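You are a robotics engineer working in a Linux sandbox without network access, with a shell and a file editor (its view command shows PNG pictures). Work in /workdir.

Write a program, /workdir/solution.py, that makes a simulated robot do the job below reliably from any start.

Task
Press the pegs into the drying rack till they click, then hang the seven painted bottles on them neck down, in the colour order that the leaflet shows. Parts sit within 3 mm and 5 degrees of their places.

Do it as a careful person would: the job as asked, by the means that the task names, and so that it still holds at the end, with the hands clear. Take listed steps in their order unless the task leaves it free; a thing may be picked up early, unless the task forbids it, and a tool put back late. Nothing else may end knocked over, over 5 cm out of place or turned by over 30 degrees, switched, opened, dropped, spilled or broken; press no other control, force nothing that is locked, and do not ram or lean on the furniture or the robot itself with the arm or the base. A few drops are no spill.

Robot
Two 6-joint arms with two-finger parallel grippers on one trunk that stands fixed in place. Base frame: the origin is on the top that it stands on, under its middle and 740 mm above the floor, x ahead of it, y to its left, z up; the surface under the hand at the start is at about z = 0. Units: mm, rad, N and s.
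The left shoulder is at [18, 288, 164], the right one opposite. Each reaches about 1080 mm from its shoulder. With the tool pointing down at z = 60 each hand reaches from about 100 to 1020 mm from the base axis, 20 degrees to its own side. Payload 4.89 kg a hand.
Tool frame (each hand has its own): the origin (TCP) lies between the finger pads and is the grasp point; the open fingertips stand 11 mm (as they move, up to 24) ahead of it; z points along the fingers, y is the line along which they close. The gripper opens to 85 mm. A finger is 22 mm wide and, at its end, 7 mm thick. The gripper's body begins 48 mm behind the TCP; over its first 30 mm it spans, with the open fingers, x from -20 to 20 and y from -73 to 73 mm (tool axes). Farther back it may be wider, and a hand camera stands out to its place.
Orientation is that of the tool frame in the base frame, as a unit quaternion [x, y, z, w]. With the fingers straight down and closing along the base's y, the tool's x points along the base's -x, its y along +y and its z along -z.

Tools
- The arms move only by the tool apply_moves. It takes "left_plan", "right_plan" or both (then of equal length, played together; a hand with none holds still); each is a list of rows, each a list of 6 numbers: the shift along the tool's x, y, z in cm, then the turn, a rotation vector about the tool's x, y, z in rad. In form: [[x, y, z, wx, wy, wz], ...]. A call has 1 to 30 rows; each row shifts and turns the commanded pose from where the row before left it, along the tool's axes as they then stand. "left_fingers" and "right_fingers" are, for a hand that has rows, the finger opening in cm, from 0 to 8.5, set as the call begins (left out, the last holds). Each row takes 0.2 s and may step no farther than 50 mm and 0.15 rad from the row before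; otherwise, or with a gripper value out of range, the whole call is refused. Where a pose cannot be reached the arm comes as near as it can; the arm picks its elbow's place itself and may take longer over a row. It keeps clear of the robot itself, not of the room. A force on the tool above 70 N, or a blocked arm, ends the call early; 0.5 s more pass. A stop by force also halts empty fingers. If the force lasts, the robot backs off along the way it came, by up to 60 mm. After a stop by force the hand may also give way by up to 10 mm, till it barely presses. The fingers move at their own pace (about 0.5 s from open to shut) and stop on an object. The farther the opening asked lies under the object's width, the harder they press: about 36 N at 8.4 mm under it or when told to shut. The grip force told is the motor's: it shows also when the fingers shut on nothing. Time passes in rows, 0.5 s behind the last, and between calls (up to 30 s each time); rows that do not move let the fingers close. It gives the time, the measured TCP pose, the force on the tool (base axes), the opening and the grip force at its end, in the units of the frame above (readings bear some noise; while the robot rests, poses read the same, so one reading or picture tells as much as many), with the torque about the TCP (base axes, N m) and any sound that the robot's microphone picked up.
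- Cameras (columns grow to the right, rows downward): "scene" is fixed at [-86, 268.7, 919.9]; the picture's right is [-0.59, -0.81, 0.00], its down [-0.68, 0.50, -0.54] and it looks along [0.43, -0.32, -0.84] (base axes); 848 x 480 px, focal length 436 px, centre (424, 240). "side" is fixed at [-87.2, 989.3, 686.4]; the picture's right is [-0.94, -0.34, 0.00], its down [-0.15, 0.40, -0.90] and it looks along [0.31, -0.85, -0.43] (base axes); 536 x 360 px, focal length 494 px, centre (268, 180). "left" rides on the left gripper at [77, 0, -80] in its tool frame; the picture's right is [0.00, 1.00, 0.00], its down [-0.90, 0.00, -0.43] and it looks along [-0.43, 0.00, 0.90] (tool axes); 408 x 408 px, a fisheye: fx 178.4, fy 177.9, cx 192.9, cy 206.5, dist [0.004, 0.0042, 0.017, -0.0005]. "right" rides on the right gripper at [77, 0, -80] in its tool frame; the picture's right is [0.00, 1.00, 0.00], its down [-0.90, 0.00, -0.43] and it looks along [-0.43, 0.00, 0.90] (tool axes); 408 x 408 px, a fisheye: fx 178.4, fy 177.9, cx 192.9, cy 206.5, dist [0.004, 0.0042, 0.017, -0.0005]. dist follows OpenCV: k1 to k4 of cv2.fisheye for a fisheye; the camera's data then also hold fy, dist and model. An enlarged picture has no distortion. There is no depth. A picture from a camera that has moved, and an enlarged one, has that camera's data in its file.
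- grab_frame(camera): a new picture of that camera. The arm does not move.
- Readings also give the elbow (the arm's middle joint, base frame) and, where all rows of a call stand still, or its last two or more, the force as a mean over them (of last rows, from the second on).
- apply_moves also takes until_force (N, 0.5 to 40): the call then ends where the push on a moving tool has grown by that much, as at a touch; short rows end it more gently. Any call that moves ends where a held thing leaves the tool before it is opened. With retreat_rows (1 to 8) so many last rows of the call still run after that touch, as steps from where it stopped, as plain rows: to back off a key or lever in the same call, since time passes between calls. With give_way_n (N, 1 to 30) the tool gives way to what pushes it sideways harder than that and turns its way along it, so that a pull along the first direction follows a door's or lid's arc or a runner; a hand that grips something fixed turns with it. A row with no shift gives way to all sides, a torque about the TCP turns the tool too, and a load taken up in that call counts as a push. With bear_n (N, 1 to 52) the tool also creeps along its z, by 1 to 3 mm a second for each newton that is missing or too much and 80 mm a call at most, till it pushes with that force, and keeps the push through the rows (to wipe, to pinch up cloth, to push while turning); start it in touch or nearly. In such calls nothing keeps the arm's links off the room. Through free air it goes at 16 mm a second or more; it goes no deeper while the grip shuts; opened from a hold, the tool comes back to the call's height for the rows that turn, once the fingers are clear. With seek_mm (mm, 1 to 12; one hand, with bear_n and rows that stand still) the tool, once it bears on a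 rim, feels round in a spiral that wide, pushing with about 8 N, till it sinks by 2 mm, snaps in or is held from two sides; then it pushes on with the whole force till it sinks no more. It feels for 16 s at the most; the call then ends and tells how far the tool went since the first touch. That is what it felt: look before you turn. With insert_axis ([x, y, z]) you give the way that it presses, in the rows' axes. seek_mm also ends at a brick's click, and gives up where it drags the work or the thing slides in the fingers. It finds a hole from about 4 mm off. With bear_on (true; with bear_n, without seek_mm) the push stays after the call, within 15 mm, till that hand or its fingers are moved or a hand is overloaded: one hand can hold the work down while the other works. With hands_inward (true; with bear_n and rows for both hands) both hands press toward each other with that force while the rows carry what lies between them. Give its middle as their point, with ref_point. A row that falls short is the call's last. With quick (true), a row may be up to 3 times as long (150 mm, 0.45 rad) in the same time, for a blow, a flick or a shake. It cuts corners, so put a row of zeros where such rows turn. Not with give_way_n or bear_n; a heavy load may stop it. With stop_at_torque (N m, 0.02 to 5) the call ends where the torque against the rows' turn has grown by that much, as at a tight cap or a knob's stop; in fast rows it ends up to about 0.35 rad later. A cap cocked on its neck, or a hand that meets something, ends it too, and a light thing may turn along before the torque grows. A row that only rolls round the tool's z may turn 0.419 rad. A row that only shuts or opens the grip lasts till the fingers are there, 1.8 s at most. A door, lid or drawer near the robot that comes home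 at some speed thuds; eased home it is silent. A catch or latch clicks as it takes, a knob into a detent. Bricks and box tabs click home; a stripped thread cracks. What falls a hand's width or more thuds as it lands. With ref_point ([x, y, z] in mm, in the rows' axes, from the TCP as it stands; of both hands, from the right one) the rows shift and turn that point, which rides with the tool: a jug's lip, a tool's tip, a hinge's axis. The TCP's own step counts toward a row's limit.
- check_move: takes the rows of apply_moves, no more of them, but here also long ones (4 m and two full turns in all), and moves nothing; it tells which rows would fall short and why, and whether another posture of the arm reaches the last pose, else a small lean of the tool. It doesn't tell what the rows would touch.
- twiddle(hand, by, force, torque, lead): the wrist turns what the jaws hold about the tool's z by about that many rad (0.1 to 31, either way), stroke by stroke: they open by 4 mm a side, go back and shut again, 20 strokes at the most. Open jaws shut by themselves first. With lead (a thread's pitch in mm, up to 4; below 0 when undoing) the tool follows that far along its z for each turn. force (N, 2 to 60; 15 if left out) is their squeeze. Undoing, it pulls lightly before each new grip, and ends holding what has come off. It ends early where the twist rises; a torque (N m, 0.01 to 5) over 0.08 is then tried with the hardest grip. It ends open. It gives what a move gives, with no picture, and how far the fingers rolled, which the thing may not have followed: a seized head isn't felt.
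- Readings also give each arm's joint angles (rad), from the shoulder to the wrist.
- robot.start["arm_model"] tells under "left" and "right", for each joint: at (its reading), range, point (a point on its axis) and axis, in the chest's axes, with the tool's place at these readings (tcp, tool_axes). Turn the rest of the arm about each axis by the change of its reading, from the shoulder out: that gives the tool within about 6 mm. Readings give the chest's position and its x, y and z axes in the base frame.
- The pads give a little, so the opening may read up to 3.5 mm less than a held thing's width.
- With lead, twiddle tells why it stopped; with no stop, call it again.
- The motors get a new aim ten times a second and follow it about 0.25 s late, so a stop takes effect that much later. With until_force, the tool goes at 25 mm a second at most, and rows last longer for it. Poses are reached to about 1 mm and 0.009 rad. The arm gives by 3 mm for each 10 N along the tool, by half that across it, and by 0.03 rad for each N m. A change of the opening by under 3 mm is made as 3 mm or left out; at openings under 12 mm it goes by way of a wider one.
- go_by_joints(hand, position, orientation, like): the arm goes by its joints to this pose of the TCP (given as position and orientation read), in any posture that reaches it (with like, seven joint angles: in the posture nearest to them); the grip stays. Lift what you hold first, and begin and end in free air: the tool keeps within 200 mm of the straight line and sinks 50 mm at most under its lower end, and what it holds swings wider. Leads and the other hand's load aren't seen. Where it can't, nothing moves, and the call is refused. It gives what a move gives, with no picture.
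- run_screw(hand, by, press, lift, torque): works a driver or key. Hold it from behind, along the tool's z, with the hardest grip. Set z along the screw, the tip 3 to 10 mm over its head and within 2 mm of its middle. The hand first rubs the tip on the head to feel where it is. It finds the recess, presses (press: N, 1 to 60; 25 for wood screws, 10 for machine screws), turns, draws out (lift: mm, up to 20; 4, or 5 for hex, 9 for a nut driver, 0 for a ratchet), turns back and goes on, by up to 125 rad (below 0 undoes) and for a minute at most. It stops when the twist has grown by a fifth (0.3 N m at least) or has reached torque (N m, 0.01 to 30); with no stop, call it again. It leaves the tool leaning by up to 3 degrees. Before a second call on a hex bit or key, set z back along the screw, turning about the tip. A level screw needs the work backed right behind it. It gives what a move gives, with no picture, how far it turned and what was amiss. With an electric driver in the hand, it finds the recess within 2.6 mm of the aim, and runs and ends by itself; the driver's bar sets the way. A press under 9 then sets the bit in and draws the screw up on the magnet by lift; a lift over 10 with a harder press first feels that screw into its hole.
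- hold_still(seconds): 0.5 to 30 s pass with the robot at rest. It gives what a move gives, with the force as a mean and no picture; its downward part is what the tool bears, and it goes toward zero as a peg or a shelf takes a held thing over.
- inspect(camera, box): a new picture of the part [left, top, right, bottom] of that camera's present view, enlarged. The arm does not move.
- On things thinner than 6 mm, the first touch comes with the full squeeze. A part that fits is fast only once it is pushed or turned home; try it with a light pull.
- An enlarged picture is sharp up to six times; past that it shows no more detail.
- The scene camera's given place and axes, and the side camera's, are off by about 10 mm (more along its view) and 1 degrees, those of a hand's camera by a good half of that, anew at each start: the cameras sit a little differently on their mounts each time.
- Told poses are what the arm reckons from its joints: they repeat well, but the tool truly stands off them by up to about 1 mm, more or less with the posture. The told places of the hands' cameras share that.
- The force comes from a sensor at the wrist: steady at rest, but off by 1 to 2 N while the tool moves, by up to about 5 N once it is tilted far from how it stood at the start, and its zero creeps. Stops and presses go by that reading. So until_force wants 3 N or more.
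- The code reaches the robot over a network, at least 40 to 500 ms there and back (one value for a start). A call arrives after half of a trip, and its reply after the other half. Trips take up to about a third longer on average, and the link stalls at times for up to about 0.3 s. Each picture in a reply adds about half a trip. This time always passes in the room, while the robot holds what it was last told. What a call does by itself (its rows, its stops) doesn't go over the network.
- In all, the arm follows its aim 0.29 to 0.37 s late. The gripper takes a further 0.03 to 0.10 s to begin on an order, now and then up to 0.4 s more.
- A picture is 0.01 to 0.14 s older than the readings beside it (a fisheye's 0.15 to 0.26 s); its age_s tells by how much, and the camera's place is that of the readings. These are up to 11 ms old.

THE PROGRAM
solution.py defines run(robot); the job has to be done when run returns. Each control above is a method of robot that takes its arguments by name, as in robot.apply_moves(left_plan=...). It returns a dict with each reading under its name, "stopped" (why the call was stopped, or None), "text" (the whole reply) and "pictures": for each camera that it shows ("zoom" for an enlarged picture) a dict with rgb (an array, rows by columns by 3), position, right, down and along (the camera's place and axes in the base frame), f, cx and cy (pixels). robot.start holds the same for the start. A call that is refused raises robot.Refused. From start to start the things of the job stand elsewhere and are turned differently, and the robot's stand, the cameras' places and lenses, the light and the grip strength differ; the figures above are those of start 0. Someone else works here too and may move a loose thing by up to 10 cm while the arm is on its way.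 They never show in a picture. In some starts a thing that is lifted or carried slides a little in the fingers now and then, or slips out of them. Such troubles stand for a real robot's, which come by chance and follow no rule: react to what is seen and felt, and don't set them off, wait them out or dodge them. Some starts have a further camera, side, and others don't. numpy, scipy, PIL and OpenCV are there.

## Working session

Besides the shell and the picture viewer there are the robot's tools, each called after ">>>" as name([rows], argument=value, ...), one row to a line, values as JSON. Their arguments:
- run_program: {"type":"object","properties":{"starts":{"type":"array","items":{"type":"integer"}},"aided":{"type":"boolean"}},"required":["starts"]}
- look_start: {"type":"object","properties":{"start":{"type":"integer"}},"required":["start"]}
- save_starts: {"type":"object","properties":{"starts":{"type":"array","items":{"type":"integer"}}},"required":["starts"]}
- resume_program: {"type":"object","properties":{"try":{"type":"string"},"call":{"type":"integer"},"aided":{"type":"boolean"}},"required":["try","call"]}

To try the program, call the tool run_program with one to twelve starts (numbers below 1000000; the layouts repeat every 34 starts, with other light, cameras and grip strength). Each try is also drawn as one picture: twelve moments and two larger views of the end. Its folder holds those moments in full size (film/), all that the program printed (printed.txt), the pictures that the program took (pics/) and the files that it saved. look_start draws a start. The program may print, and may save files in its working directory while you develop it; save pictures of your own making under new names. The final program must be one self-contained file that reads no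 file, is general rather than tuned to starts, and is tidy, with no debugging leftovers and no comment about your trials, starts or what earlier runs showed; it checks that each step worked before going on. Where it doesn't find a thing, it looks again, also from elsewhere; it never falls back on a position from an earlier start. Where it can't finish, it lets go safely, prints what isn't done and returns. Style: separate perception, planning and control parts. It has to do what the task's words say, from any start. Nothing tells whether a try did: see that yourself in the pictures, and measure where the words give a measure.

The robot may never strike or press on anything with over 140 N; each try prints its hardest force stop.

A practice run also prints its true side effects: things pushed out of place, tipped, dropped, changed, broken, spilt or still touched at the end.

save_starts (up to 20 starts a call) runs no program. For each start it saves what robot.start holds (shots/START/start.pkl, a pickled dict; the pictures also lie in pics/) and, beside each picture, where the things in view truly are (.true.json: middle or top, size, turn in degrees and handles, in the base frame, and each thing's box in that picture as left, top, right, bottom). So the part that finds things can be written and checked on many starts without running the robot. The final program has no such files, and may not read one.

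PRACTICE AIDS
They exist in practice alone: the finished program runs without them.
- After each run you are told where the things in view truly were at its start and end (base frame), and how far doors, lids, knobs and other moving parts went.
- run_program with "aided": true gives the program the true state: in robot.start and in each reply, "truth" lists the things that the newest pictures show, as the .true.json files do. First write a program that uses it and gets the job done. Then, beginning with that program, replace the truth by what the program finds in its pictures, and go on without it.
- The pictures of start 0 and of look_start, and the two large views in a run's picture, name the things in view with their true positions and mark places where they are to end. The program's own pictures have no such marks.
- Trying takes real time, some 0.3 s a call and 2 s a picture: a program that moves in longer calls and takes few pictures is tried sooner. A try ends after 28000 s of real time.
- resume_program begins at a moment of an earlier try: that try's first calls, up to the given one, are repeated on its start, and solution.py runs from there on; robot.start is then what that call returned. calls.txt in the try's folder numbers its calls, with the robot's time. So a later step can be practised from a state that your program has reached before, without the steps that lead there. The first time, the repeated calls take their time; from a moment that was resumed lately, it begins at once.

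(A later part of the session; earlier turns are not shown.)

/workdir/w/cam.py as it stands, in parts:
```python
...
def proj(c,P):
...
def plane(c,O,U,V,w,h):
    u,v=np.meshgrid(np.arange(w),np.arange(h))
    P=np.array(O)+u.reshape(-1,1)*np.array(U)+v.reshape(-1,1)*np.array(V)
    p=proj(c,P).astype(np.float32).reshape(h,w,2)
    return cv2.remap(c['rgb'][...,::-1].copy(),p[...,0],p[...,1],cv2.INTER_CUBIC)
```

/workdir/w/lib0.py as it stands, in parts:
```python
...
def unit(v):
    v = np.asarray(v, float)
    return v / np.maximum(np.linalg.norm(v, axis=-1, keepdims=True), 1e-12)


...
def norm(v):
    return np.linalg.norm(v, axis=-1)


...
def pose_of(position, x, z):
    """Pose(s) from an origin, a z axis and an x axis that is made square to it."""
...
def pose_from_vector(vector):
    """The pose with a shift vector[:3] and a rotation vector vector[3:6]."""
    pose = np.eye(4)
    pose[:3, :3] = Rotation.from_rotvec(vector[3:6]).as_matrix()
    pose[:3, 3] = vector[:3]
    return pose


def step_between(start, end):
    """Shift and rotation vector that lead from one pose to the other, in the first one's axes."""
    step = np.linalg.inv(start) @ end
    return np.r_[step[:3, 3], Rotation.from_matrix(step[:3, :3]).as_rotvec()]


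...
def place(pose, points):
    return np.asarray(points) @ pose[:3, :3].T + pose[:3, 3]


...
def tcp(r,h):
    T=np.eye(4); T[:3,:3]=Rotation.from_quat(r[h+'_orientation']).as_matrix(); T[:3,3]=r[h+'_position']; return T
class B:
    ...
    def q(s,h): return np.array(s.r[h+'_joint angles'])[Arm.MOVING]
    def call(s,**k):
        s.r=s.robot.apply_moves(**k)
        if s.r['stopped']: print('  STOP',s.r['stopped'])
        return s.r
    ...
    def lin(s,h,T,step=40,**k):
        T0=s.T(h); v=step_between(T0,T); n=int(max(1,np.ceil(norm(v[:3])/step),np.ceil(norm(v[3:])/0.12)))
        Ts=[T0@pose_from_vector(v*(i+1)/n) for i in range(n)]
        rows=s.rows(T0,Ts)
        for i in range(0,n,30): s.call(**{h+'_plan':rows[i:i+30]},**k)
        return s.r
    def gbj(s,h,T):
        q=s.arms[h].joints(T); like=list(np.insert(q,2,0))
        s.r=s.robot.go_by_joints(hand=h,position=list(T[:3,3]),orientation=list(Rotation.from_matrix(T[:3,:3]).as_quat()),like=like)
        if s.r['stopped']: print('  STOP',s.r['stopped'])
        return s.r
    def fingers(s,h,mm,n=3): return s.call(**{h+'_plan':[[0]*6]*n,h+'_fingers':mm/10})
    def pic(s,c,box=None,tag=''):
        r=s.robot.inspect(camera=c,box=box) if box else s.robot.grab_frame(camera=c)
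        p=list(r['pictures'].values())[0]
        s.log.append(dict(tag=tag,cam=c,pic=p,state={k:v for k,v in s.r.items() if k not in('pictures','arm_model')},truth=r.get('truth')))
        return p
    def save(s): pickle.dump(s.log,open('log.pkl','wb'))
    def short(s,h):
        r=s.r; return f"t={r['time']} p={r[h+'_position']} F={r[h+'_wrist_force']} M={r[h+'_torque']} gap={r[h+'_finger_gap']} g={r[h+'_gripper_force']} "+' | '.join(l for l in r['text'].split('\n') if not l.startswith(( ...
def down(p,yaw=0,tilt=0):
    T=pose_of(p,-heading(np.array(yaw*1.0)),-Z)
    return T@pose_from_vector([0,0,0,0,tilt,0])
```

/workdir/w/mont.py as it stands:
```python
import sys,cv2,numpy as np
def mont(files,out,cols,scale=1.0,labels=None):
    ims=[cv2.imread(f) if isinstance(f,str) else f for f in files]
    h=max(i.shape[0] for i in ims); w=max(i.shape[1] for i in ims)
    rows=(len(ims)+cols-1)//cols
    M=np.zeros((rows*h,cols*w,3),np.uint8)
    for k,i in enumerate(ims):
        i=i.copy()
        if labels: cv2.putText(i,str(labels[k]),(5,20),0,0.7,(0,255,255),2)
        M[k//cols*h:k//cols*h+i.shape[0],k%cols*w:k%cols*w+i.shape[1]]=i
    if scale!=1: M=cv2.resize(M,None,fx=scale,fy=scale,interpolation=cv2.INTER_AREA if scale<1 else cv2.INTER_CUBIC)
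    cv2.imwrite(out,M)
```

View /workdir/w/a.png

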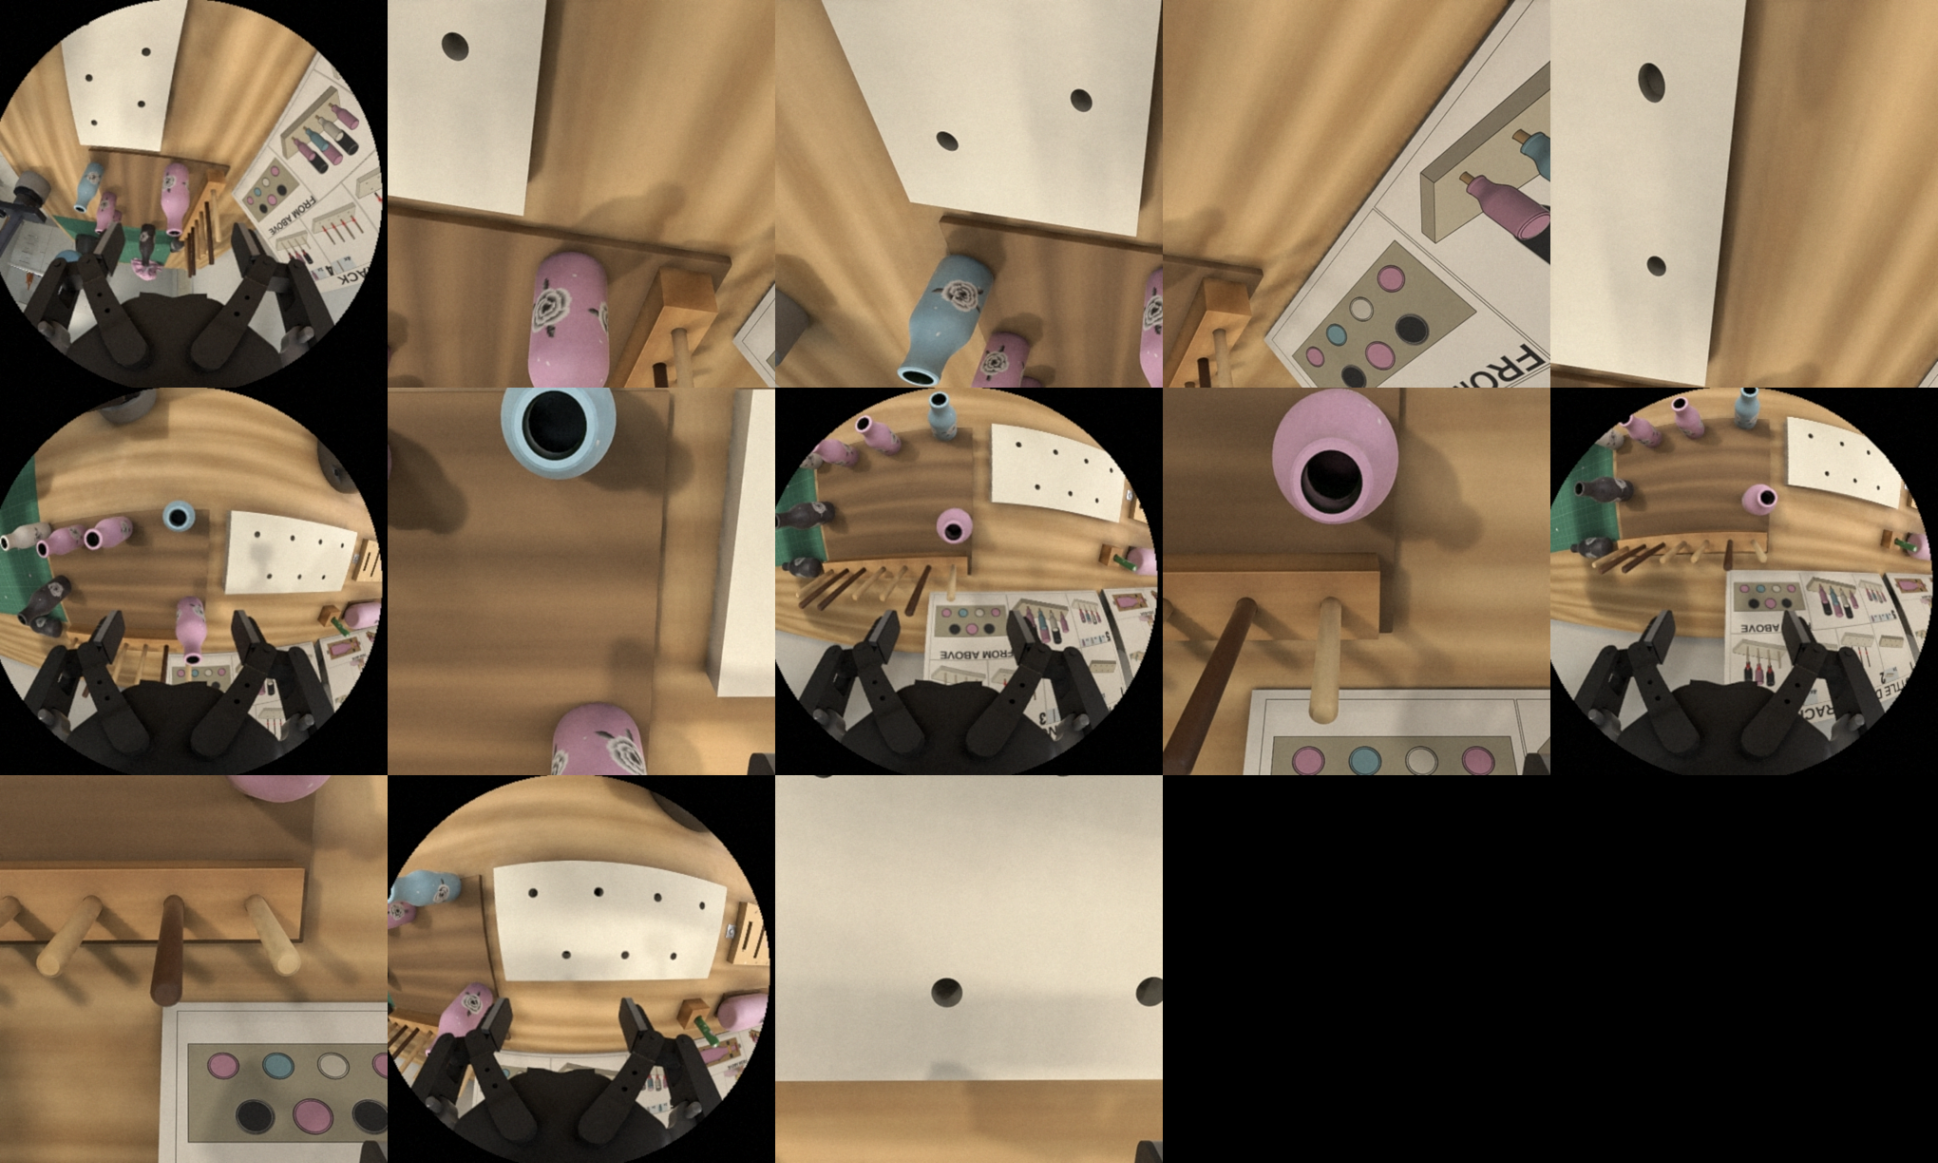

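```bash
cd /workdir; cat w/lib0.py - > solution.py <<'E'
def aim(b,h,P,half):
    c=b.pic(h) if h not in aim.cam else None
    if c is not None:
        T=b.T(h); C=np.eye(4); C[:3,:]=np.array([c['right'],c['down'],c['along'],c['position']]).T; aim.cam[h]=np.linalg.inv(T)@C
    C=b.T(h)@aim.cam[h]; p=place(np.linalg.inv(C),P); r=np.hypot(p[0],p[1]); th=np.arctan2(r,p[2])
    u,v=192.9+178.4*th*p[0]/r,206.5+177.9*th*p[1]/r
    return [int(max(0,u-half)),int(max(0,v-half)),int(min(408,u+half)),int(min(408,v+half))]
aim.cam={}
def run(robot):
  b=B(robot)
  try:
    b.lin('right',down([450,-300,380]))
    b.lin('left',down([400,200,330]))
    for p,yaw,tilt in (([380,315,200],0,0),([330,230,250],0,0),([300,250,230],-1.2,0),([380,380,250],1.0,0),([300,200,200],1.4,0.4),([420,315,130],0,0.4),([340,315,300],0.3,-0.3),([350,315,120],0,0)):
        b.lin('left',down(p,yaw,tilt)); b.pic('left',aim(b,'left',[280,315,28],70),tag='cal')
    b.lin('left',down([400,250,250]))
    b.lin('left',down([380,280,130],-np.pi/2,-0.9)); print(b.short('left'))
    for P in ([386,105,74],[219,88,59],[460,101,80]): b.pic('left',aim(b,'left',P,55),tag='side')
    b.lin('left',down([400,250,250]))
    b.lin('left',down([450,200,400]))
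    b.gbj('right',pose_of([450,-150,440],[0,0,-1],[0.0,1,0.0])@pose_from_vector([0,0,0,0,0.44,0])); print(b.short('right'),b.q('right'))
    for yaw in (0,np.pi/2):
        b.lin('left',down([450,130,370],yaw))
        for w in (85,50,25,0):
            b.fingers('left',w); b.pic('right',aim(b,'right',[450,130,430],65),tag=f'grip {yaw} {w}'); print(b.short('left'))
    b.pic('right')
    b.gbj('right',down([450,-300,380]))
    for i in range(3): b.call(left_plan=[[0]*6]); print(b.short('left'))
    for i in range(4): b.call(left_plan=[[0.03,0,0,0,0,0]]); print(b.short('left'))
    b.fingers('left',30)
    b.lin('left',down([460,59,230])); b.pic('left',aim(b,'left',[460,59,170],45),tag='pre')
    b.lin('left',down([460,59,157])); b.pic('left',aim(b,'left',[460,59,170],45),tag='at')
    b.fingers('left',0,4); print('grip',b.short('left'))
    for i in range(4): b.lin('left',down([460,59,157+3*(i+1)])); print(b.short('left'))
    b.lin('left',down([460,59,230])); print(b.short('left')); b.pic('left',aim(b,'left',[460,59,85],45),tag='held')
    b.lin('left',down([460,59,340]));b.lin('left',down([400,245,340])); b.lin('left',down([316,245,185]))
    b.pic('left',aim(b,'left',[316,245,30],30),tag='over'); b.pic('left'); b.pic('scene',[380,290,500,400],tag='sc')
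    r=b.call(left_plan=[[0,0,0.3,0,0,0]]*12,until_force=5); print('touch',b.short('left'))
    b.pic('left',aim(b,'left',[316,245,30],30),tag='touch')
    r=b.call(left_plan=[[0]*6]*5,bear_n=30,seek_mm=4); print('seek',b.short('left'))
    r=b.pic('left',aim(b,'left',[316,245,30],30),tag='seek'); print([t for t in b.log[-1]['truth'] if 'peg' in t['name']])
    r=b.call(left_plan=[[0]*6]*8,bear_n=50); print('bear',b.short('left'))
    r=b.pic('left',aim(b,'left',[316,245,30],30),tag='bear'); print([t for t in b.log[-1]['truth'] if 'peg' in t['name']])
    b.fingers('left',30); print(b.short('left')); b.lin('left',down([316,245,260]))
  finally: b.save()
E
```

```text
(no output)
```

>>> run_program(starts=[12], aided=true)

```text
start 12: the program ran to its end; ended at 108 s after 81 calls; force stops 0; side effects: none; picture: runs/006_start12/film.png
truly, at the start (base frame, mm): mini bottle middle [240.0, -93.0, 59.0], turned 88.0 degrees; mini bottle middle [221.0, -182.0, 59.0], turned 38.0 degrees; mini bottle middle [219.0, 88.0, 59.0], turned 22.0 degrees; mini bottle middle [236.0, -8.0, 59.0], turned -176.0 degrees; cordial bottle middle [339.0, -163.0, 74.0], turned 92.0 degrees; cordial bottle middle [386.0, 105.0, 74.0], turned -14.0 degrees; cordial bottle middle [451.0, -288.0, 24.0], turned 175.0 degrees; short peg middle [460.0, 101.0, 80.0], turned -90.0 degrees; short peg middle [460.0, 17.0, 80.0], turned -90.0 degrees; short peg middle [460.0, -25.0, 80.0], turned -90.0 degrees; short peg middle [460.0, -151.0, 80.0], turned -90.0 degrees; long peg middle [460.0, 59.0, 95.0], turned -90.0 degrees; long peg middle [460.0, -67.0, 95.0], turned -90.0 degrees; long peg middle [460.0, -109.0, 95.0], turned -90.0 degrees; drying rack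 leaflet middle [626.0, 260.0, 133.0], turned -90.0 degrees; bottle board middle [350.0, -25.0, 22.0], turned -90.0 degrees
truly, at the end (base frame, mm): mini bottle middle [240.0, -93.0, 59.0], turned 88.0 degrees; mini bottle middle [221.0, -182.0, 59.0], turned 38.0 degrees; mini bottle middle [219.0, 88.0, 59.0], turned 22.0 degrees; mini bottle middle [236.0, -8.0, 59.0], turned -176.0 degrees; cordial bottle middle [339.0, -163.0, 74.0], turned 92.0 degrees; cordial bottle middle [386.0, 105.0, 74.0], turned -14.0 degrees; cordial bottle middle [451.0, -288.0, 24.0], turned 175.0 degrees; short peg middle [460.0, 101.0, 80.0], turned -90.0 degrees; short peg middle [460.0, 17.0, 80.0], turned -90.0 degrees; short peg middle [460.0, -25.0, 80.0], turned -90.0 degrees; short peg middle [460.0, -151.0, 80.0], turned -90.0 degrees; long peg middle [316.0, 245.0, 91.0], turned -81.0 degrees; long peg middle [460.0, -67.0, 95.0], turned -90.0 degrees; long peg middle [460.0, -109.0, 95.0], turned -90.0 degrees; drying rack middle [280.0, 315.0, 14.0], turned -90.0 degrees; fingertip dauber middle [432.0, 475.0, 50.0], turned -90.0 degrees
] F=[-0.2, -0.6, -3.8] M=[-0.1, -0.02, 0.02] gap=10.0 g=35.8 stopped in row 9 (left hand): the force on the tool changed by as much as was asked; the commanded pose now lies on the row's line, as far along as the tool got
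seek t=101.8 p=[315.6, 245.7, 153.7] F=[0.9, -0.7, 4.6] M=[-0.2, 0.04, -0.02] gap=10.0 g=35.8 the left tool went since the first touch: [-0.6, 0.6, -5.3]
[{'name': 'short peg', 'centre': [460.0, 101.0, 80.0], 'size': [10.0, 10.0, 135.0], 'yaw': -90.0, 'tilt': 0, 'foot_top_z': [12.0, 147.0]}, {'name': 'short peg', 'centre': [460.0, 17.0, 80.0], 'size': [10.0, 10.0, 135.0], 'yaw': -90.0, 'tilt': 0, 'foot_top_z': [12.0, 147.0]}, {'name': 'short peg', 'centre': [460.0, -25.0, 80.0], 'size': [10.0, 10.0, 135.0], 'yaw': -90.0, 'tilt': 0, 'foot_top_z': [12.0, 147.0]}, {'name': 'short peg', 'centre': [460.0, -151.0, 80.0], 'size': [10.0, 10.0, 135.0], 'yaw': -90.0, 'tilt': 0, 'foot_top_z': [12.0, 147.0]}, {'name': 'long peg', 'centre': [316.0, 245.0, 92.0], 'size': [10.0, 10.0, 165.0], 'yaw': -80.0, 'tilt': 0, 'foot_top_z': [10.0, 175.0]}, {'name': 'long peg', 'centre': [460.0, -67.0, 95.0], 'size': [10.0, 10.0, 165.0], 'yaw': -90.0, 'tilt': 0, 'foot_top_z': [12.0, 177.0]}, {'name': 'long peg', 'centre': [460.0, -109.0, 95.0], 'size': [10.0, 10.0, 165.0], 'yaw': -90.0, 'tilt': 0, 'foot_top_z': [12.0, 177.0]}]
bear t=104.2 p=[317.4, 245.0, 124.2] F=[-2.8, -0.9, 40.0] M=[-0.06, 0.42, 0.05] gap=10.0 g=35.6 heard: snap
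[{'name': 'short peg', 'centre': [460.0, 101.0, 80.0], 'size': [10.0, 10.0, 135.0], 'yaw': -90.0, 'tilt': 0, 'foot_top_z': [12.0, 147.0]}, {'name': 'short peg', 'centre': [460.0, 17.0, 80.0], 'size': [10.0, 10.0, 135.0], 'yaw': -90.0, 'tilt': 0, 'foot_top_z': [12.0, 147.0]}, {'name': 'short peg', 'centre': [460.0, -25.0, 80.0], 'size': [10.0, 10.0, 135.0], 'yaw': -90.0, 'tilt': 0, 'foot_top_z': [12.0, 147.0]}, {'name': 'short peg', 'centre': [460.0, -151.0, 80.0], 'size': [10.0, 10.0, 135.0], 'yaw': -90.0, 'tilt': 0, 'foot_top_z': [12.0, 147.0]}, {'name': 'long peg', 'centre': [316.0, 245.0, 91.0], 'size': [10.0, 10.0, 165.0], 'yaw': -81.0, 'tilt': 0, 'foot_top_z': [8.0, 173.0]}, {'name': 'long peg', 'centre': [460.0, -67.0, 95.0], 'size': [10.0, 10.0, 165.0], 'yaw': -90.0, 'tilt': 0, 'foot_top_z': [12.0, 177.0]}, {'name': 'long peg', 'centre': [460.0, -109.0, 95.0], 'size': [10.0, 10.0, 165.0], 'yaw': -90.0, 'tilt': 0, 'foot_top_z': [12.0, 177.0]}]
t=106.2 p=[317.5, 244.9, 124.7] F=[-0.2, 0.7, 1.2] M=[-0.1, 0.0, 0.03] gap=29.6 g=0.1
```

```bash
cd /workdir; cut -c1-260 runs/006_start12/printed.txt | grep -v "^\[{"; ls runs/006_start12; python3 -c "
import sys,glob,pickle; sys.path.insert(0,'w')
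from mont import *
L=pickle.load(open('runs/006_start12/log.pkl','rb'))
L=[l for l in L if l['tag'] not in ('cal','','sc')]
mont([l['pic']['rgb'][...,::-1] for l in L],'w/a.png',5,0.95,[l['tag'][:10] for l in L])
"
```

```text
t=28.0 p=[380.2, 279.8, 129.8] F=[0.1, 0.5, 0.2] M=[-0.02, 0.03, -0.11] gap=85.2 g=0.1 
t=36.7 p=[449.8, -149.8, 440.4] F=[-0.2, -1.4, -3.3] M=[0.56, -0.03, -0.06] gap=85.2 g=0.0  [-0.216 -0.269  1.81   1.114  0.49  -2.046]
t=39.1 p=[450.1, 130.2, 370.3] F=[0.7, 0.1, 0.1] M=[-0.02, 0.12, 0.03] gap=85.2 g=0.1 
t=40.7 p=[450.1, 130.2, 370.3] F=[0.8, 0.5, 0.3] M=[-0.08, 0.12, 0.03] gap=50.4 g=0.0 
t=42.3 p=[450.1, 130.2, 370.2] F=[0.6, 0.3, 0.5] M=[-0.06, 0.11, 0.02] gap=25.2 g=0.1 
t=43.9 p=[450.1, 130.2, 370.2] F=[0.8, 0.2, 0.3] M=[-0.04, 0.13, 0.03] gap=0.0 g=26.7 
t=49.1 p=[450.4, 130.0, 370.8] F=[0.5, 0.1, -0.4] M=[-0.02, 0.06, 0.01] gap=84.8 g=0.0 
t=50.7 p=[450.4, 130.0, 370.7] F=[0.3, 0.1, -0.1] M=[-0.02, 0.04, 0.01] gap=50.1 g=0.0 
t=52.4 p=[450.4, 130.0, 370.7] F=[0.5, 0.1, -0.4] M=[-0.01, 0.07, 0.01] gap=24.8 g=0.0 
t=54.0 p=[450.4, 130.0, 370.6] F=[0.1, 0.1, -0.4] M=[0.0, 0.01, 0.01] gap=0.0 g=29.0 
t=58.1 p=[450.4, 129.9, 370.6] F=[0.3, 0.0, -0.6] M=[0.01, 0.05, 0.01] gap=0.0 g=28.8 
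t=59.0 p=[450.4, 129.9, 370.6] F=[0.3, 0.1, -0.5] M=[-0.01, 0.04, 0.02] gap=0.0 g=28.9 
t=59.9 p=[450.4, 129.9, 370.6] F=[0.3, -0.1, -0.5] M=[0.01, 0.04, 0.0] gap=0.0 g=28.6 
t=60.8 p=[450.4, 129.9, 370.6] F=[0.6, -0.2, -0.5] M=[0.03, 0.08, 0.02] gap=0.0 g=28.8 
t=61.7 p=[450.4, 129.9, 370.6] F=[0.6, 0.1, -0.4] M=[0.0, 0.08, 0.01] gap=0.0 g=28.9 
t=62.6 p=[450.0, 129.0, 370.6] F=[0.4, -0.1, -0.4] M=[0.02, 0.05, 0.0] gap=0.0 g=28.9 
t=63.5 p=[450.0, 129.0, 370.6] F=[0.2, 0.0, -0.1] M=[0.0, 0.02, 0.0] gap=0.0 g=29.3 
grip t=71.4 p=[459.7, 58.6, 157.2] F=[-0.5, 0.6, 0.0] M=[-0.01, -0.06, 0.01] gap=10.0 g=35.4 
t=72.3 p=[460.4, 58.5, 159.9] F=[-0.1, 0.3, 0.2] M=[-0.17, 0.05, 0.04] gap=10.0 g=36.2 
t=73.2 p=[460.1, 59.7, 162.7] F=[-0.2, 0.1, -0.5] M=[-0.05, 0.07, 0.0] gap=10.0 g=35.6 
t=74.0 p=[460.2, 58.7, 166.1] F=[1.4, -0.4, -1.3] M=[0.04, -0.05, 0.01] gap=10.0 g=36.2 
t=74.9 p=[459.7, 58.6, 169.2] F=[0.1, 0.6, 0.4] M=[0.01, 0.01, 0.0] gap=10.0 g=36.1 
t=76.0 p=[459.9, 59.5, 230.3] F=[0.3, 0.2, -0.3] M=[-0.05, 0.05, -0.01] gap=10.0 g=36.1 
  STOP stopped in row 9 (left hand): the force on the tool changed by as much as was asked; the commanded pose now lies on the row's line, as far along as the tool got
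touch t=83.7 p=[315.6, 245.2, 163.7] F=[-0.2, -0.6, -3.8] M=[-0.1, -0.02, 0.02] gap=10.0 g=35.8 stopped in row 9 (left hand): the force on the tool changed by as much as was asked; the commanded pose now lies on the row's line, as far along as the tool got
seek t=101.8 p=[315.6, 245.7, 153.7] F=[0.9, -0.7, 4.6] M=[-0.2, 0.04, -0.02] gap=10.0 g=35.8 the left tool went since the first touch: [-0.6, 0.6, -5.3]
bear t=104.2 p=[317.4, 245.0, 124.2] F=[-2.8, -0.9, 40.0] M=[-0.06, 0.42, 0.05] gap=10.0 g=35.6 heard: snap
t=106.2 p=[317.5, 244.9, 124.7] F=[-0.2, 0.7, 1.2] M=[-0.1, 0.0, 0.03] gap=29.6 g=0.1 
calls.txt
film
film.png
log.pkl
pics
printed.txt
solution.py
```

View /workdir/w/a.png

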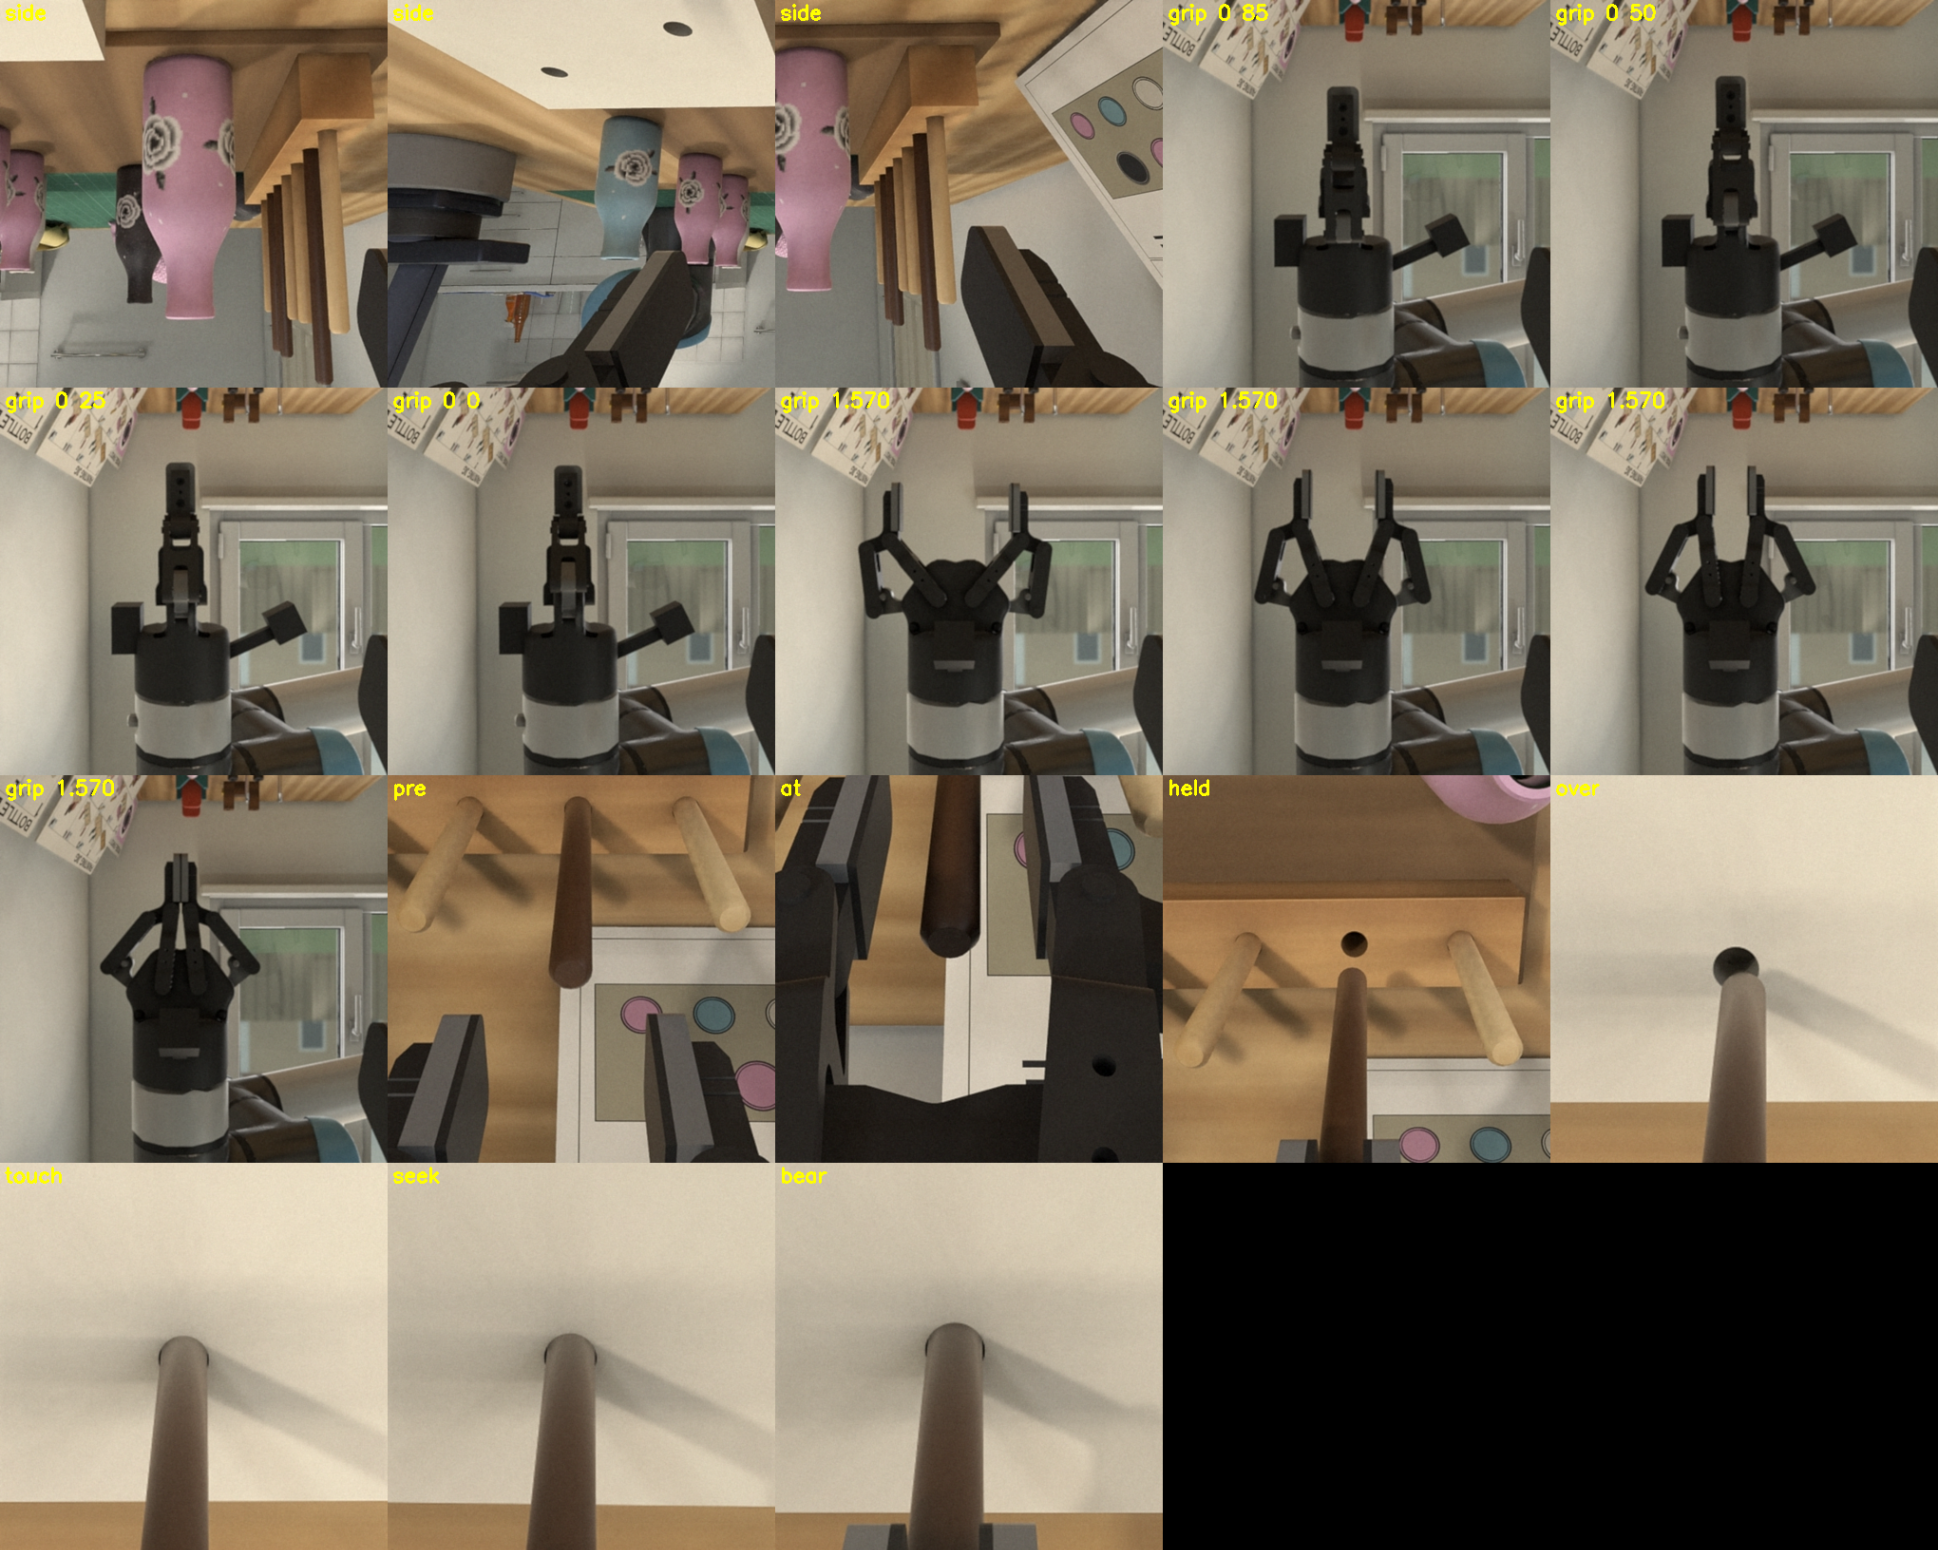

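```bash
cd /workdir; cat > w/cal0.py <<'E'
import sys,pickle; sys.path.insert(0,'w')
from lib0 import *; from cam import *; from mont import *
L=pickle.load(open('runs/006_start12/log.pkl','rb'))
def campose(c):
    C=np.eye(4); C[:3,:]=np.array([c['right'],c['down'],c['along'],c['position']]).T; return C
def withpose(c,C):
    c=dict(c); c['right'],c['down'],c['along'],c['position']=C[:3,:].T; return c
H=np.array([[244,315+y,28] for y in(-105,-35,35,105)]+[[316,315+y,28] for y in (-70,0,70)],float)
obs=[]
for l in L:
    if l['tag']!='cal': continue
    c=l['pic']; g=cv2.cvtColor(c['rgb'],cv2.COLOR_RGB2GRAY).astype(np.float32)
    bg=cv2.morphologyEx(g,cv2.MORPH_CLOSE,np.ones((41,41)))
    d=1-g/bg; lab,n=ndimage.label(d>0.3)
    cm=np.array(ndimage.center_of_mass(d>0.3,lab,range(1,n+1)))[:,::-1]; ar=ndimage.sum(d>0.3,lab,range(1,n+1))
    for i,p in enumerate(proj(c,H)):
        k=np.argmin(norm(cm-p)); dist=norm(H[i]-c['position'])
        if norm(cm[k]-p)<15*c['f']/dist and 12<p.min() and p.max()<396 and 0.4<ar[k]/(95*(c['f']/dist)**2)<2.5: obs.append((c,i,cm[k],ar[k]))
    print(np.round(step_between(tcp(l['state'],'left'),campose(c)),3),c['f'])
def res(p,off):
    D=pose_from_vector(p[:6]); Hh=H+np.c_[p[6:20].reshape(7,2),np.full(7,p[20])]
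    return np.concatenate([(proj(withpose(c,campose(c)@D),Hh[i])[0]-u-off)*norm(H[i]-c['position'])/c['f'] for c,i,u,a in obs])
for off in (0,0.5):
    r=optimize.least_squares(res,np.zeros(21),args=(off,),loss='soft_l1',f_scale=0.3)
    print(len(obs),np.round(r.x[:6],4),np.std(r.fun),np.abs(r.fun).max()); print(np.round(H[:,:2]+r.x[6:20].reshape(7,2),2).tolist(),28+r.x[20])
D=pose_from_vector(r.x[:6])
def grid(im,s,step=10):
    im=im.copy(); o=im.copy()
    for i in range(0,im.shape[1],step*s): cv2.line(o,(i,0),(i,im.shape[0]),(0,255,0) if i%(50*s) else (0,0,255),1)
    for i in range(0,im.shape[0],step*s): cv2.line(o,(0,i),(im.shape[1],i),(0,255,0) if i%(50*s) else (0,0,255),1)
    return cv2.addWeighted(im,0.7,o,0.3,0)
S=[l for l in L if l['tag']=='side']; ims=[]
for l,P in zip(S,([386,105,9],[219,88,9])):
    c=withpose(l['pic'],campose(l['pic'])@D); v=unit((np.array(P)-c['position'])*[1,1,0]); u=np.cross(Z,v)
    ims.append(grid(plane(c,P-u*50+Z*150,u/6,-Z/6,600,960),6))
mont(ims,'w/a.png',2)
ims=[]
for l in L:
    if l['tag'] in('grip 0 50',) or l['tag'].startswith('grip 1.5'):
        c=l['pic']; c=dict(c,rgb=(255*(c['rgb']/255.)**0.6).astype(np.uint8)); T=tcp(l['state'],'left')
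        u=T[:3,0] if 'grip 0' in l['tag'] else T[:3,1]
        ims.append(grid(plane(c,T[:3,3]-u*100+T[:3,2]*50,u/2,-T[:3,2]/2,400,500),2))
mont(ims,'w/b.png',5,0.98)
E
python3 w/cal0.py
```

```text
[ 76.425   1.1   -81.195  -0.351  -0.346   1.543] 325.1
[ 76.5     1.589 -81.492  -0.347  -0.346   1.543] 355.4
[ 78.054   1.127 -81.328  -0.346  -0.35    1.543] 375.1
[ 75.618   0.494 -81.15   -0.352  -0.348   1.543] 299.3
[ 76.04    0.278 -81.67   -0.35   -0.35    1.542] 350.3
[ 77.341   1.221 -81.06   -0.349  -0.348   1.543] 337.3
[ 75.556   1.007 -80.867  -0.35   -0.348   1.544] 283.7
[ 76.357   1.28  -81.153  -0.35   -0.347   1.544] 376.8
50 [ 5.3311e+00  1.3945e+00 -1.4408e+01 -8.3000e-03 -4.2000e-03  8.6000e-03] 0.5226280569766567 1.6663859448181166
[[242.78, 211.14], [243.09, 282.03], [243.31, 352.91], [243.58, 423.79], [315.84, 246.32], [316.03, 317.14], [316.41, 387.96]] 28.510802222393924
50 [ 5.36550e+00  1.25490e+00 -1.45066e+01 -7.60000e-03 -5.50000e-03
  8.20000e-03] 0.5245688004492702 1.92196248416862
[[242.67, 211.09], [243.0, 282.04], [243.24, 352.94], [243.55, 423.91], [315.8, 246.33], [316.0, 317.2], [316.41, 388.04]] 28.601230023234436
```

View /workdir/w/a.png

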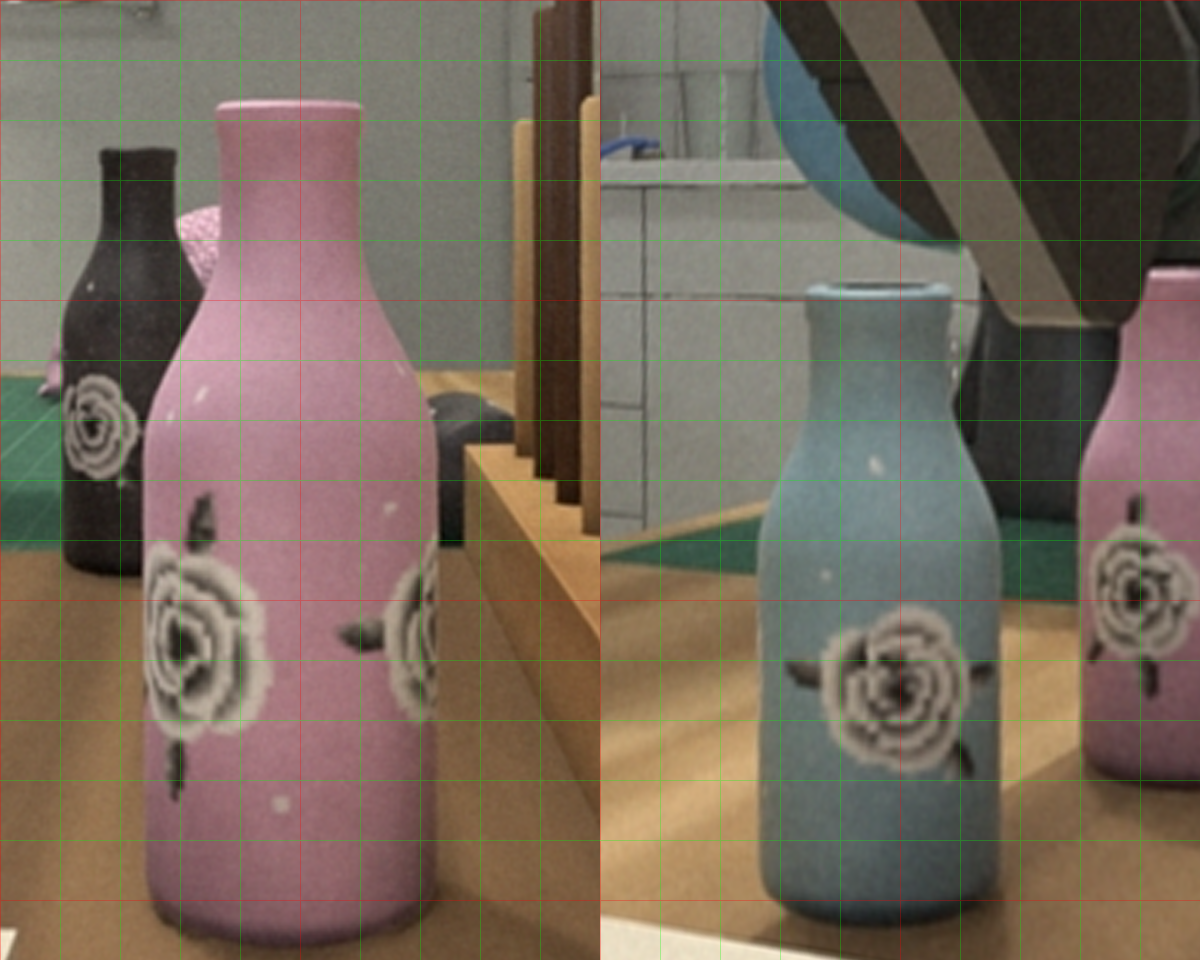

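View /workdir/w/b.png

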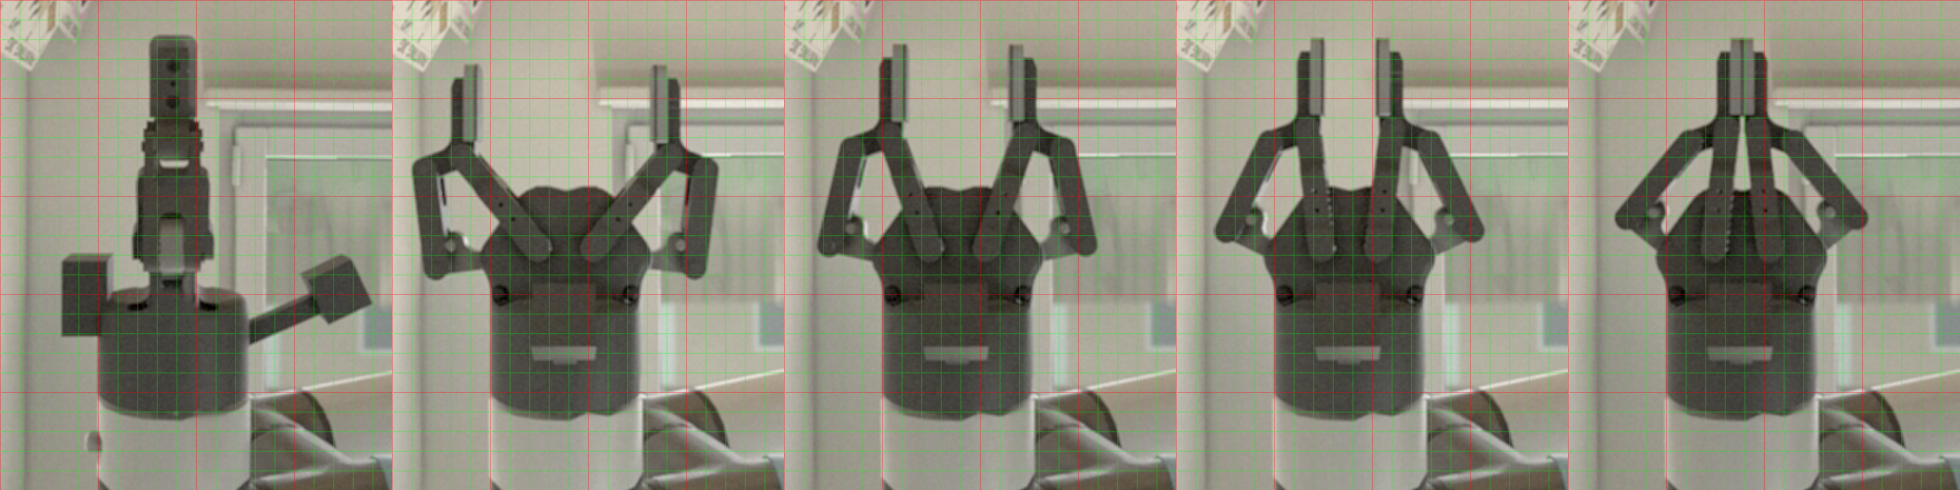

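```bash
cd /workdir; cat > w/cal1.py <<'E'
exec(open('w/cal0.py').read().split('def res')[0].replace("print(np.round(step","(np.round(step"))
cal=[l for l in L if l['tag']=='cal']
M0=np.linalg.inv(tcp(L[-1]['state'],'left'))@campose(L[-1]['pic'])
tc={id(l['pic']):tcp(l['state'],'left') for l in cal}
def res(p,mode,usef):
    D=pose_from_vector(p[:6]); Hh=H+np.c_[p[6:20].reshape(7,2),np.full(7,p[20])]
    out=[]
    for c,i,u,a in obs:
        C=campose(c) if mode==0 else tc[id(c)]@M0
        cc=withpose(c,C@D); cc['f']=c['f']*(1+usef*p[21])
        out.append((proj(cc,Hh[i])[0]-u)*norm(H[i]-c['position'])/c['f'])
    return np.concatenate(out)
for mode in (0,1):
  for usef in (0,1):
    r=optimize.least_squares(res,np.zeros(22),args=(mode,usef),loss='soft_l1',f_scale=0.3)
    print(mode,usef,np.round(r.x[:6],4),round(r.x[21],4),np.std(r.fun),np.abs(r.fun).max()); print(np.round(H[:,:2]+r.x[6:20].reshape(7,2),1).tolist(),28+r.x[20])
    if usef==0:
        e=r.fun.reshape(-1,2); ids=np.array([id(o[0]) for o in obs])
        for l in cal: print('   ',np.round(e[ids==id(l['pic'])].mean(0),2),np.round(e[ids==id(l['pic'])].std(0),2),l['pic']['age_s'],l['state']['left_position'])
for l in L:
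    if l['cam']=='left': print(l['tag'],np.round(step_between(tcp(l['state'],'left')@M0,campose(l['pic'])),3))
E
python3 w/cal1.py
```

```text
0 0 [ 5.3311e+00  1.3945e+00 -1.4408e+01 -8.3000e-03 -4.2000e-03  8.6000e-03] 0.0 0.5226265919704133 1.6663559350522124
[[242.8, 211.1], [243.1, 282.0], [243.3, 352.9], [243.6, 423.8], [315.8, 246.3], [316.0, 317.1], [316.4, 388.0]] 28.510794070383696
    [-0.63 -0.09] [0.22 0.11] 0.231 [379.3, 315.3, 200.3]
    [1.31 0.68] [0.16 0.05] 0.232 [329.8, 230.1, 250.3]
    [-0.09  0.06] [0.37 0.14] 0.23 [300.5, 249.8, 230.1]
    [-0.34  0.28] [0.26 0.39] 0.225 [380.1, 379.8, 247.9]
    [ 0.08 -0.33] [0.38 0.34] 0.225 [299.1, 199.9, 200.0]
    [-0.03 -0.01] [0.24 0.11] 0.222 [421.4, 315.5, 130.7]
    [ 0.05 -0.11] [0.11 0.06] 0.212 [337.9, 314.5, 299.4]
    [ 0.67 -0.29] [0.27 0.16] 0.235 [350.8, 314.9, 120.0]
0 1 [ 4.41960e+00  2.24910e+00 -1.75335e+01 -5.80000e-03 -8.00000e-04
  8.40000e-03] 0.0125 0.5046624696638975 1.7476089195033226
[[242.9, 211.0], [243.0, 281.8], [243.1, 352.7], [243.2, 424.0], [316.0, 246.3], [316.1, 317.1], [316.4, 388.1]] 28.684743243858733
1 0 [ 2.93380e+00  8.52900e-01 -1.19937e+01 -8.10000e-03 -2.00000e-03
  7.30000e-03] 0.0 0.4252179797067059 1.5190474310693638
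[[243.1, 209.1], [243.3, 280.0], [243.3, 350.8], [243.4, 421.9], [316.2, 244.3], [316.2, 315.3], [316.4, 386.2]] 26.172567350866572
    [-0.14  0.09] [0.09 0.07] 0.231 [379.3, 315.3, 200.3]
    [1.16 0.07] [0.16 0.1 ] 0.232 [329.8, 230.1, 250.3]
    [-0.1   0.07] [0.26 0.12] 0.23 [300.5, 249.8, 230.1]
    [0.03 0.08] [0.23 0.37] 0.225 [380.1, 379.8, 247.9]
    [-0.17 -0.15] [0.28 0.22] 0.225 [299.1, 199.9, 200.0]
    [-0.15  0.01] [0.28 0.09] 0.222 [421.4, 315.5, 130.7]
    [-0.17 -0.04] [0.08 0.1 ] 0.212 [337.9, 314.5, 299.4]
    [ 0.86 -0.33] [0.29 0.16] 0.235 [350.8, 314.9, 120.0]
1 1 [ 2.6647e+00  1.0588e+00 -1.2739e+01 -7.5000e-03 -1.0000e-03  7.3000e-03] 0.003 0.4250550930087835 1.4945698155943048
[[243.1, 209.1], [243.2, 279.9], [243.3, 350.8], [243.3, 421.9], [316.2, 244.3], [316.2, 315.3], [316.4, 386.2]] 26.224960250116272
 [-0.075 -0.202  0.35  -0.002  0.001  0.   ]
cal [-0.175 -0.202  0.35  -0.002  0.002  0.001]
cal [ 0.314 -0.142  0.051  0.001 -0.001 -0.001]
cal [-1.480e-01 -1.617e+00 -4.670e-01 -1.000e-03 -4.000e-03 -0.000e+00]
cal [-0.781  0.509  0.736 -0.003  0.001  0.001]
cal [-0.996  0.35   0.085 -0.004 -0.002 -0.001]
cal [-5.400e-02 -1.087e+00  8.100e-02 -2.000e-03 -1.000e-03 -0.000e+00]
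cal [-2.690e-01  4.430e-01  1.018e+00 -2.000e-03 -1.000e-03  1.000e-03]
cal [ 0.005 -0.159  0.418 -0.002 -0.     0.001]
side [-1.242e+00 -9.000e-03 -5.340e-01  1.000e-03 -3.000e-03 -3.000e-03]
side [-1.342e+00  8.900e-02 -5.570e-01  1.000e-03 -3.000e-03 -3.000e-03]
side [-1.441e+00  1.130e-01 -4.590e-01  1.000e-03 -3.000e-03 -4.000e-03]
pre [ 0.094 -0.287  0.189 -0.    -0.001 -0.   ]
at [ 0.132 -0.136  0.254 -0.001  0.    -0.001]
held [-0.16  -0.454  0.219 -0.001  0.002 -0.   ]
over [ 0.332 -0.139  0.437  0.    -0.003  0.001]
 [ 0.433 -0.229  0.395  0.001 -0.003  0.001]
touch [-0.106 -0.349  0.115 -0.002  0.     0.   ]
seek [-0.021 -0.061  0.343 -0.001 -0.     0.001]
bear [ 0.  0.  0. -0.  0.  0.]
```

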